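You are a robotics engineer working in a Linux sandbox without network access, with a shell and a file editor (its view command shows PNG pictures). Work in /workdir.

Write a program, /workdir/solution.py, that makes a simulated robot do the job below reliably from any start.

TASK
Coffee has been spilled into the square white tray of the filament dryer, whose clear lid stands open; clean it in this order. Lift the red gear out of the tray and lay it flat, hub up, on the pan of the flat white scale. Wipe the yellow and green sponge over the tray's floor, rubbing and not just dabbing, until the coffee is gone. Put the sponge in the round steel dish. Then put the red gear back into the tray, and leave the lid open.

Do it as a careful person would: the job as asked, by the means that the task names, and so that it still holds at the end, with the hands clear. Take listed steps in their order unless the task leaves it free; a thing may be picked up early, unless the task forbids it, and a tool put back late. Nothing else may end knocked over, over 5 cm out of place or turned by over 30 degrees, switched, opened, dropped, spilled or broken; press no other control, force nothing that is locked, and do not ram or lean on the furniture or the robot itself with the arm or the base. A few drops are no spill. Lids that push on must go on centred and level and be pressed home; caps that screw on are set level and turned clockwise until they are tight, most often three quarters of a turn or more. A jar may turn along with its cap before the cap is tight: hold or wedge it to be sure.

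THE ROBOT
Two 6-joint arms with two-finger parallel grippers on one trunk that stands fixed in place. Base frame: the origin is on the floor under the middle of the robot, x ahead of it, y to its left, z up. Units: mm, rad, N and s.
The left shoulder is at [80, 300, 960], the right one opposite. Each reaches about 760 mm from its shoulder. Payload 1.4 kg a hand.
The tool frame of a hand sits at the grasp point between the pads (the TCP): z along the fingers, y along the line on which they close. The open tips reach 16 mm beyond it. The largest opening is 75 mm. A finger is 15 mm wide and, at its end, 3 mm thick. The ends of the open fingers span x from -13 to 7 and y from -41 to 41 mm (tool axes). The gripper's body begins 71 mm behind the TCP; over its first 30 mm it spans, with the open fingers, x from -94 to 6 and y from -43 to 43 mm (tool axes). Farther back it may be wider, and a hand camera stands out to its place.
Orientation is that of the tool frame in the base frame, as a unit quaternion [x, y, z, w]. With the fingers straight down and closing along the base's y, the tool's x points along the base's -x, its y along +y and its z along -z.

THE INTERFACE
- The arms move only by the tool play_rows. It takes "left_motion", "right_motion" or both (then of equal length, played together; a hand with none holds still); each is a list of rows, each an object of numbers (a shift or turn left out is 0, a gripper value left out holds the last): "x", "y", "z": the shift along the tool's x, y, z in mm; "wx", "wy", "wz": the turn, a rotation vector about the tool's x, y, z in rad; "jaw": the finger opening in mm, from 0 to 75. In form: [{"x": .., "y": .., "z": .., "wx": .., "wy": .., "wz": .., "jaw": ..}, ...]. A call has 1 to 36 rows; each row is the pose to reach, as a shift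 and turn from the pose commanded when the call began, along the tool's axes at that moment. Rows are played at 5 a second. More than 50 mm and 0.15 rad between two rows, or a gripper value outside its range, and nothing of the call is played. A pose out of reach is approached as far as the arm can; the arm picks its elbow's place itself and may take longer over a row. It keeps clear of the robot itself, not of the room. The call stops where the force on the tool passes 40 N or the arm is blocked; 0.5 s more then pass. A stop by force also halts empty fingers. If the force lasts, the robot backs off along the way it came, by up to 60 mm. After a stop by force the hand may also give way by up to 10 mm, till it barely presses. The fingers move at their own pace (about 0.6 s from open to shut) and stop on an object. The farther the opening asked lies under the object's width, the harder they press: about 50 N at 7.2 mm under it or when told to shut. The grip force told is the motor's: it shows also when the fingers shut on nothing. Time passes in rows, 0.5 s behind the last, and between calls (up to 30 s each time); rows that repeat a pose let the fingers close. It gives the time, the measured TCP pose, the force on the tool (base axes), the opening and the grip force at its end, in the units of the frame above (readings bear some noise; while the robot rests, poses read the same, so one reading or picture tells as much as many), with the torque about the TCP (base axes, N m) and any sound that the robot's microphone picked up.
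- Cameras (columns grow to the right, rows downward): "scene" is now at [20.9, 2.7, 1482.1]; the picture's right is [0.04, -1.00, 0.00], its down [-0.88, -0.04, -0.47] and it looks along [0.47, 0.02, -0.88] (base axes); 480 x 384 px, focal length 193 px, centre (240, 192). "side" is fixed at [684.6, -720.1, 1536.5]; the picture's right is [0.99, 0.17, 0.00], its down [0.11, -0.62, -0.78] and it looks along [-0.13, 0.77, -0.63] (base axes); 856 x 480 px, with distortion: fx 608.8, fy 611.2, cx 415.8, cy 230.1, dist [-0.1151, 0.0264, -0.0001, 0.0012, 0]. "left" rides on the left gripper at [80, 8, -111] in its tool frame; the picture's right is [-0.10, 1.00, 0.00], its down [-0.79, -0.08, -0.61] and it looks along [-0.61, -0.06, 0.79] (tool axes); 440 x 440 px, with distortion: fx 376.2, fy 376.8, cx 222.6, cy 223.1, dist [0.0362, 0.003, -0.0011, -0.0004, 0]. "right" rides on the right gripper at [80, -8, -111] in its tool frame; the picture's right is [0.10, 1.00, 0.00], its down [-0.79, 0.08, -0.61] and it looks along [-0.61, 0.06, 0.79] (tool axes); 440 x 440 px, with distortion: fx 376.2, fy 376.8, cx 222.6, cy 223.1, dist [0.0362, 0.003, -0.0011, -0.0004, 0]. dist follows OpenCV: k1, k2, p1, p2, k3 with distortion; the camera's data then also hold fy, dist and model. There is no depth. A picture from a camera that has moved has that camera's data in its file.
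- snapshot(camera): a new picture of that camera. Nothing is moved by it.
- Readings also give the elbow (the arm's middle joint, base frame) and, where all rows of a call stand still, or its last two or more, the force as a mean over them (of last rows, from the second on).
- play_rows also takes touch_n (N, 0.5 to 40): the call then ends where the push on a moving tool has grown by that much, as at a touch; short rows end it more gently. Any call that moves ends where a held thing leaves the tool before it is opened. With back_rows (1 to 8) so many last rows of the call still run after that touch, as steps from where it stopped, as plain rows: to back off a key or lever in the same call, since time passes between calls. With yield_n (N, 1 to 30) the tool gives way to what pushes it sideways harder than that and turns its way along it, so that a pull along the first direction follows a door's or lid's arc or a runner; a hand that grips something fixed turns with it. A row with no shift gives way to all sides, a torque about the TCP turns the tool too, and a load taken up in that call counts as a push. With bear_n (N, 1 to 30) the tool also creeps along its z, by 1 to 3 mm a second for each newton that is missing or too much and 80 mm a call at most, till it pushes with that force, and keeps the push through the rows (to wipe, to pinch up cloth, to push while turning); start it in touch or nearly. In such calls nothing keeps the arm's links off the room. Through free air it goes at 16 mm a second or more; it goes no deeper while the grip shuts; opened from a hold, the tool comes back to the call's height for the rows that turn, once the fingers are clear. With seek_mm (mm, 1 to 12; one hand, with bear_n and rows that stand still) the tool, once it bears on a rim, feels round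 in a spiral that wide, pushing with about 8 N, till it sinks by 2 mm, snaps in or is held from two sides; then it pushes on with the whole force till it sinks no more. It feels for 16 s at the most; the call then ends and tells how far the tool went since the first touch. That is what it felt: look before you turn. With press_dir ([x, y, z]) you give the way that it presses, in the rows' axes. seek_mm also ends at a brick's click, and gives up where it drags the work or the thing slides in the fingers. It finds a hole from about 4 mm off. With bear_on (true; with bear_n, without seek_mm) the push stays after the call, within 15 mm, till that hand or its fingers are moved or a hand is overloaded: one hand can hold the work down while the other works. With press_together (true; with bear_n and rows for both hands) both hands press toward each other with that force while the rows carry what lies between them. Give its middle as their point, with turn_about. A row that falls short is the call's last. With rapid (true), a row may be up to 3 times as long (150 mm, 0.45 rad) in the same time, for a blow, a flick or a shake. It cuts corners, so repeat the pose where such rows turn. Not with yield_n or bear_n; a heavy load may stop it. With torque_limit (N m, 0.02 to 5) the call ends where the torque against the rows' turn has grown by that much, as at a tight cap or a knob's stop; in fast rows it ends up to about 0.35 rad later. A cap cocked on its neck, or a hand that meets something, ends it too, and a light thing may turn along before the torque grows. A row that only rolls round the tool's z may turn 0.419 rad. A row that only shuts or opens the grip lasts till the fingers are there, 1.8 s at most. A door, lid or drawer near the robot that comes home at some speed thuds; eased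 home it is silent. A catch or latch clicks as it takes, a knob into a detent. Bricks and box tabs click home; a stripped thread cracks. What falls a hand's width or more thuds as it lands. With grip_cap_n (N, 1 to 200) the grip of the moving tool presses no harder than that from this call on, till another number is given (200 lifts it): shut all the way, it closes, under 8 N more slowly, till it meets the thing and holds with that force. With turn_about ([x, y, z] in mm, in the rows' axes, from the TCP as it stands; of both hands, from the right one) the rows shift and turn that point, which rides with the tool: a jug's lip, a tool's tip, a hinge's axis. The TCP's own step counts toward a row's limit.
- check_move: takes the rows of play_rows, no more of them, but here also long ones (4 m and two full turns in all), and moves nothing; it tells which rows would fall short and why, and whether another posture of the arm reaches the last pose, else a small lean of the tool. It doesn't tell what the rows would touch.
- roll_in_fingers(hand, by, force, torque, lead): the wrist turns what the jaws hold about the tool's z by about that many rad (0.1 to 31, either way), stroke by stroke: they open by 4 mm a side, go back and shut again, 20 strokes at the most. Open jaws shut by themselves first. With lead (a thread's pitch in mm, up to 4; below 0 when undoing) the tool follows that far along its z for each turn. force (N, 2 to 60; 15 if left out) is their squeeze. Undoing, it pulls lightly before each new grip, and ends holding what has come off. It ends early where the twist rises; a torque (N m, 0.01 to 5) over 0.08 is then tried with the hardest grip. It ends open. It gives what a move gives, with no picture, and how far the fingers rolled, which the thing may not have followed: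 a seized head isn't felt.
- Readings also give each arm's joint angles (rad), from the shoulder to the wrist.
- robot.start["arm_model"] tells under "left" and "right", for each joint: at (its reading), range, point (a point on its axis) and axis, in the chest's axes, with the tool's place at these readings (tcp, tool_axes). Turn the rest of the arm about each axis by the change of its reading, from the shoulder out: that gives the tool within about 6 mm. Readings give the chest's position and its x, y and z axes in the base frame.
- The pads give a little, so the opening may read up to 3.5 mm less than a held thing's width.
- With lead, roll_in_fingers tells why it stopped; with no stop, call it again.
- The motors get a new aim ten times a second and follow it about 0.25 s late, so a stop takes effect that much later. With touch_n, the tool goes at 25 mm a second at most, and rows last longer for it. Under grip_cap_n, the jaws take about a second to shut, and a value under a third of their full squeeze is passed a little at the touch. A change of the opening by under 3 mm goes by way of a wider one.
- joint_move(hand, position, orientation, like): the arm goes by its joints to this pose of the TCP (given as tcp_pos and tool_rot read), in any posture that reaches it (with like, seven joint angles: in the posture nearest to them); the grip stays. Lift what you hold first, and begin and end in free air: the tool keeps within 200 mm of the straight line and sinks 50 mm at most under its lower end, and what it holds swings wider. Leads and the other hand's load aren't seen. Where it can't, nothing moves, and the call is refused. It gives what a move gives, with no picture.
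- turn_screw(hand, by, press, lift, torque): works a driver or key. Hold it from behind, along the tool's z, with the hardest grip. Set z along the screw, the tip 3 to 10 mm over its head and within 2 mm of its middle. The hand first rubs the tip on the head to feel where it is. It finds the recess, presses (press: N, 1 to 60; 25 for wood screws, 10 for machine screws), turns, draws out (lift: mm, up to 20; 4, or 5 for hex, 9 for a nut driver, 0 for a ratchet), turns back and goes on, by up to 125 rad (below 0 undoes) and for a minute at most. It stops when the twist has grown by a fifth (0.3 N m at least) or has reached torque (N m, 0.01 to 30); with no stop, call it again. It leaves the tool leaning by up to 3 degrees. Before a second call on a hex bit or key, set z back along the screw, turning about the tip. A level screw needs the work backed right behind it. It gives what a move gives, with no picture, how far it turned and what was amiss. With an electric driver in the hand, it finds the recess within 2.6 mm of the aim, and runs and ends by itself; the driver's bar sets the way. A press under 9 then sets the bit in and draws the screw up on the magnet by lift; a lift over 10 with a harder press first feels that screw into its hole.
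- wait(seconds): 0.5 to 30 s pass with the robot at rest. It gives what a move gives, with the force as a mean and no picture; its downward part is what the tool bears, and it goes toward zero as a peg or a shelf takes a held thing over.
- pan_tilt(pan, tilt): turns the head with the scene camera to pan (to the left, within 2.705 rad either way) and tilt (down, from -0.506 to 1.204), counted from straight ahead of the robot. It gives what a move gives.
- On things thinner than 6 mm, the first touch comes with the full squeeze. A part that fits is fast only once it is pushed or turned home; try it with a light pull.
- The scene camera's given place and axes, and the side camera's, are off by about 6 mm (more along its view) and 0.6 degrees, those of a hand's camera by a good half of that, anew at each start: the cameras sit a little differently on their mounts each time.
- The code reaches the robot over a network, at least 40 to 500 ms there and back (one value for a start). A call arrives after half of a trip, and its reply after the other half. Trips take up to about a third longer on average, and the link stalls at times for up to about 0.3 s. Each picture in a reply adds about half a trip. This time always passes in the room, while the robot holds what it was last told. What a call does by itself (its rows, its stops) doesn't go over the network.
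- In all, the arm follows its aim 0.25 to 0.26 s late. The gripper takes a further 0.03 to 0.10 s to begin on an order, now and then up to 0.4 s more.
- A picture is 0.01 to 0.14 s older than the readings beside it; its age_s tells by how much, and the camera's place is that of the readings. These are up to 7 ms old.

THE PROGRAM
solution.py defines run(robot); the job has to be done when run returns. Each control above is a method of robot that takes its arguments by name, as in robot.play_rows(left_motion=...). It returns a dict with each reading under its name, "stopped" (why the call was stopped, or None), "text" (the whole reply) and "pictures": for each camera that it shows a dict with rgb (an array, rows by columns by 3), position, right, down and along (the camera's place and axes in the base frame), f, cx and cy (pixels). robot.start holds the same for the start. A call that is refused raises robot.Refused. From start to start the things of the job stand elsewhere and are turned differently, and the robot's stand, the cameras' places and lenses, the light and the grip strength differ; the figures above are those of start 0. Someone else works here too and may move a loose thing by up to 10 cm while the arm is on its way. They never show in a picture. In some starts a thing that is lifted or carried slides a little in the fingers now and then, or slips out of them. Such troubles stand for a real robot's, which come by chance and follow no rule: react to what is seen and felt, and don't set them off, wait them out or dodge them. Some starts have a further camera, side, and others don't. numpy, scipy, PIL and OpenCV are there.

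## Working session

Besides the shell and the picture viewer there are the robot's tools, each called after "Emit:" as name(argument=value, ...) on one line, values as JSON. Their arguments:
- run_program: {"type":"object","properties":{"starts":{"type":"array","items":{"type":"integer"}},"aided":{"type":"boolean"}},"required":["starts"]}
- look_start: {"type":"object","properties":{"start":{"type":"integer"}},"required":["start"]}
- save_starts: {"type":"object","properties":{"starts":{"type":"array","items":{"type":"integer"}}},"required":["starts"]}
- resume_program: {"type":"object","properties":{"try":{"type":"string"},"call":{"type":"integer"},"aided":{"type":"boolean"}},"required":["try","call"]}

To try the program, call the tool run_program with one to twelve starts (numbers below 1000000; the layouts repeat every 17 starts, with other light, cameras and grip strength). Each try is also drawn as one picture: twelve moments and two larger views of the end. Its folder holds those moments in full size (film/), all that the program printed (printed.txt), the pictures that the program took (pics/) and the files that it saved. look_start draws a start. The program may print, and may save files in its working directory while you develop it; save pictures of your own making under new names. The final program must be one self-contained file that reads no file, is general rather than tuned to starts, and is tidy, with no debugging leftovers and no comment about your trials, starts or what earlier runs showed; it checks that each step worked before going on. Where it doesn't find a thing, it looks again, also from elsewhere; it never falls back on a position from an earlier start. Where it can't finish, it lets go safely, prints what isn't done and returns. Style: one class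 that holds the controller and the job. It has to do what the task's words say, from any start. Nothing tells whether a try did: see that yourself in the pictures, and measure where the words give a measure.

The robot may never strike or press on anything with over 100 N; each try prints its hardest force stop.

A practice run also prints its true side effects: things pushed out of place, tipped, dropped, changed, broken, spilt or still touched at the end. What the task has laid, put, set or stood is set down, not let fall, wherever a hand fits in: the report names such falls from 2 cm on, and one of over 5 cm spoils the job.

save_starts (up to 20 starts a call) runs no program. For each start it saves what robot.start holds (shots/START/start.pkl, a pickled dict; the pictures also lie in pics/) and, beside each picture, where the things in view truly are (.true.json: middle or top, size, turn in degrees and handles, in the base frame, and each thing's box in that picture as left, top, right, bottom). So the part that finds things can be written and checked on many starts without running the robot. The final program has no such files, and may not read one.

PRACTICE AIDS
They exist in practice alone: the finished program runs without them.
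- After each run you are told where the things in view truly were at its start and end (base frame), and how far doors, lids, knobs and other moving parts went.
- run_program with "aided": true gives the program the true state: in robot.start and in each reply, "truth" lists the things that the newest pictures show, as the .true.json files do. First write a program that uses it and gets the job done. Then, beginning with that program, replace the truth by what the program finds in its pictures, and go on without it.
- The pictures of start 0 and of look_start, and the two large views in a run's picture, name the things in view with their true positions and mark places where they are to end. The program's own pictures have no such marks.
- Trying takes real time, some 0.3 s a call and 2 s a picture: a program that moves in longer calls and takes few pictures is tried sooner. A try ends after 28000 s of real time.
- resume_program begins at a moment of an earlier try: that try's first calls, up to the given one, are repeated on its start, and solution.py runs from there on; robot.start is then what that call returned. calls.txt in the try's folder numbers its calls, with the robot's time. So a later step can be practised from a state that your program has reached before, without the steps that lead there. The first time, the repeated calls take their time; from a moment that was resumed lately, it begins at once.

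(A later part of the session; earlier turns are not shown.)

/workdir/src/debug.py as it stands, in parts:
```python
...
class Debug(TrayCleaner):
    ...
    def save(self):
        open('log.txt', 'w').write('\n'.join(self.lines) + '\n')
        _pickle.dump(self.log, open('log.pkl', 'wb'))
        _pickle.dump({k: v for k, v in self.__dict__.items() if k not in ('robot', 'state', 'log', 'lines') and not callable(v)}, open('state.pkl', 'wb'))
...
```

```bash
cd /workdir; ls runs/027_start40010/pics | tr '\n' ' '; echo; cat > dev/sheet.py <<'E'
import glob,os,sys,numpy as np,cv2
from PIL import Image
A=[];B=[]
for run in sorted(glob.glob('runs/'+sys.argv[1])):
    P=sorted(glob.glob(run+'/pics/*.png'),key=lambda p:int(os.path.basename(p).split('_')[0]))
    last=max(i for i,p in enumerate(P) if p.endswith('right.png'))
    L=[p for p in P[last:] if p.endswith('left.png')]
    for T,p in ((A,L[0]),(B,L[1])):
        im=np.asarray(Image.open(p).convert('RGB'))[:300]
        im=cv2.resize(im,(300,205),interpolation=cv2.INTER_AREA).copy();cv2.putText(im,run[-5:],(4,198),0,.55,(255,255,0),1);T.append(im)
g=lambda T:np.vstack([np.hstack(T[i:i+4]) for i in range(0,len(T),4)])
Image.fromarray(np.vstack([g(A),g(B)])).save('v/a.png')
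E
python dev/sheet.py '027*'
```

```text
000_left.json 000_left.png 000_right.json 000_right.png 000_scene.json 000_scene.png 000_side.json 000_side.png 002_left.json 002_left.png 004_left.json 004_left.png 007_right.json 007_right.png 009_right.json 009_right.png 013_scene.json 013_scene.png 014_scene.json 014_scene.png 015_scene.json 015_scene.png 016_scene.json 016_scene.png 017_scene.json 017_scene.png 019_left.json 019_left.png 022_scene.json 022_scene.png 023_scene.json 023_scene.png 025_left.json 025_left.png 028_left.json 028_left.png 030_left.json 030_left.png 034_left.json 034_left.png 036_scene.json 036_scene.png 039_scene.json 039_scene.png 048_scene.json 048_scene.png 049_scene.json 049_scene.png 051_right.json 051_right.png 054_scene.json 054_scene.png 056_right.json 056_right.png 060_right.json 060_right.png 062_right.json 062_right.png 065_right.json 065_right.png 096_left.json 096_left.png 099_scene.json 099_scene.png 107_scene.json 107_scene.png 108_scene.json 108_scene.png 110_left.json 110_left.png 113_left.json 113_left.png 116_left.json 116_left.png 119_left.json 119_left.png 125_scene.json 125_scene.png 127_left.json 127_left.png 130_left.json 130_left.png 132_left.json 132_left.png 136_left.json 136_left.png 148_scene.json 148_scene.png 149_scene.json 149_scene.png 150_scene.json 150_scene.png 
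```

View /workdir/v/a.png

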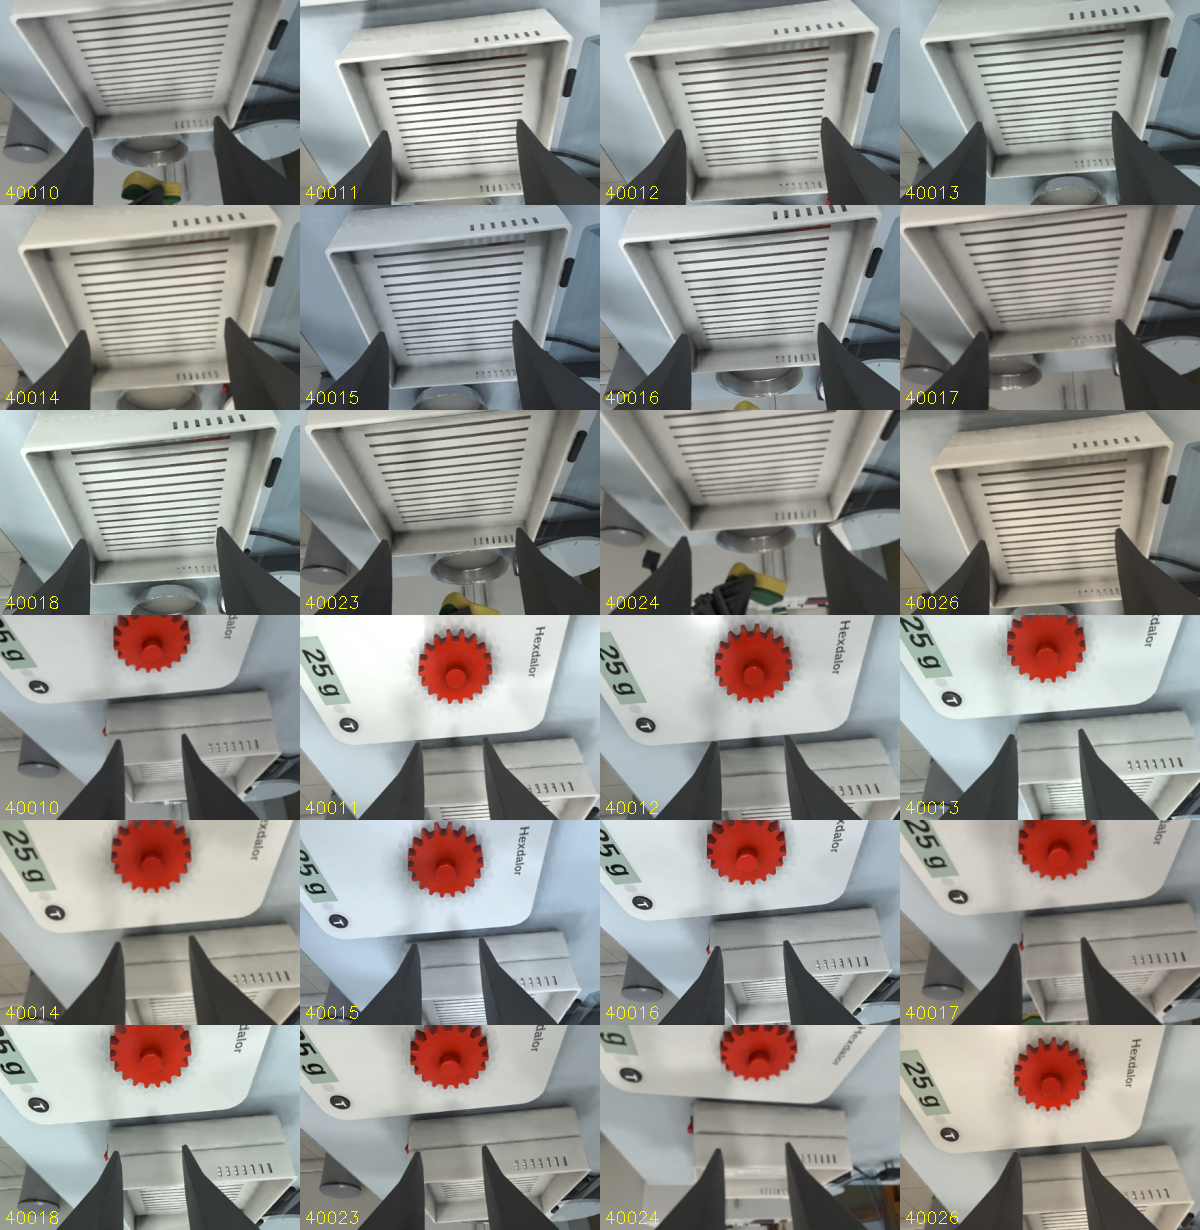

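```bash
cd /workdir; for r in runs/027*; do echo ${r: -5} $(ls $r/pics | grep png | sed 's/_\(.\).*/\1/' | sed 's/^[0-9]*//' | tr -d '\n'); done; sed -n 100,126p runs/027_start40010/calls.txt | cut -c1-110; ls runs/027_start40023/pics | grep png | tr '\n' ' '
```

```text
40010 lrssllrrssssslssllllssssrsrrrrlsssllllsllllsss
40011 lrssllrrssssslssllllssssrsrrrlsssllllsss
40012 lrssllrrssssslssllllssssrsrrrlsssllllsss
40013 lrssllrrssssslssllllssssrsrrrlsssllllsss
40014 lrssllrrssssslssllllssssrsrrrlsssllllsss
40015 lrssllrrssssslssllllssssrsrrrlsssllllsss
40016 lrssllrrssssslssllllssssrsrrrlsssllllsss
40017 lrssllrrssssslssllllssssrsrrrrrlsssllllsss
40018 lrssllrrssssslssllllssssrsrrrlsssllllsss
40023 lrssllrrssssslssllllssssrsrrrlsssllsllllsss
40024 lrssllrrssssslssllllssssrsrrrlsssllllsss
40026 lrssllrrssssslssllllssssrsrrrlsssllllsss
100 164.9 s play_rows
101 166.2 s play_rows
102 168.5 s play_rows
103 171.4 s play_rows
104 171.5 s snapshot
105 174.7 s play_rows
106 174.9 s snapshot
107 176.5 s play_rows
108 178.5 s play_rows
109 178.7 s snapshot
110 180.5 s play_rows
111 180.6 s snapshot
112 182.7 s play_rows
113 184.1 s play_rows
114 184.3 s snapshot
115 186.9 s play_rows
116 189.2 s play_rows
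117 192.2 s play_rows
118 194.1 s play_rows
119 196.2 s play_rows
120 197.6 s play_rows
121 199.1 s play_rows
122 200.9 s play_rows
123 204.2 s play_rows
124 204.4 s snapshot
125 204.7 s snapshot
126 205.0 s snapshot
000_left.png 000_right.png 000_scene.png 000_side.png 002_left.png 004_left.png 007_right.png 009_right.png 013_scene.png 014_scene.png 015_scene.png 016_scene.png 017_scene.png 019_left.png 022_scene.png 023_scene.png 025_left.png 028_left.png 030_left.png 034_left.png 036_scene.png 040_scene.png 049_scene.png 050_scene.png 052_right.png 055_scene.png 057_right.png 061_right.png 065_right.png 096_left.png 099_scene.png 108_scene.png 109_scene.png 111_left.png 114_left.png 120_scene.png 122_left.png 125_left.png 127_left.png 131_left.png 143_scene.png 144_scene.png 145_scene.png 
```

```bash
cd /workdir; python - <<'E'
import numpy as np,cv2
from PIL import Image
T=[]
for r,ns in (('40010',(110,113,116,119,127)),('40023',(111,114,122,125,131))):
    row=[]
    for n in ns:
        im=cv2.resize(np.asarray(Image.open(f'runs/027_start{r}/pics/{n:03d}_left.png').convert('RGB')),(250,250),interpolation=cv2.INTER_AREA).copy();cv2.putText(im,f'{r} {n}',(4,244),0,.5,(255,255,0),1);row.append(im)
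    T.append(np.hstack(row))
Image.fromarray(np.vstack(T)).save('v/a.png')
E
cmp src/main.py solution.py && echo same
```

```text
same
```

View /workdir/v/a.png

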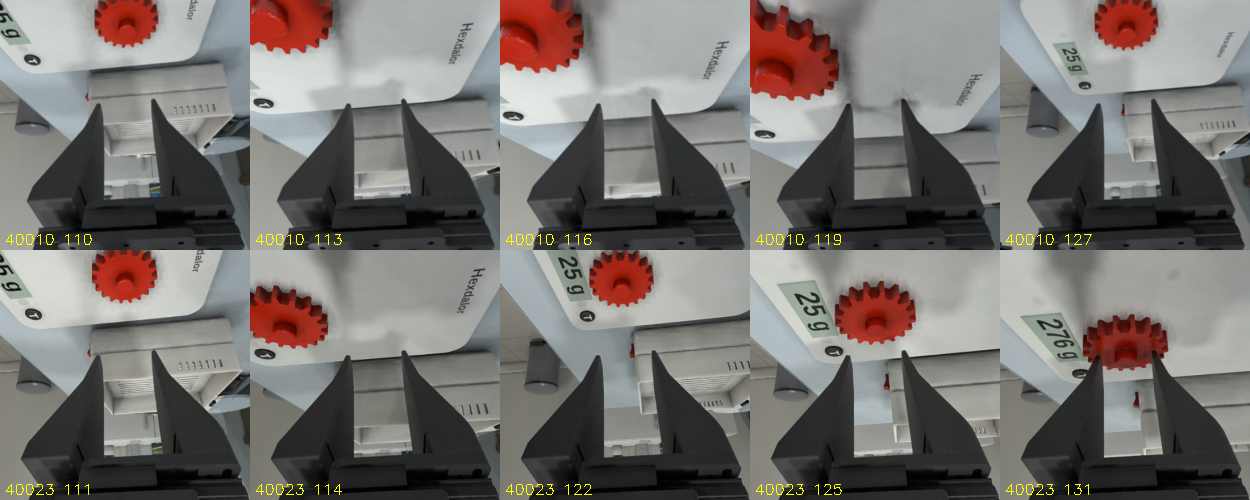

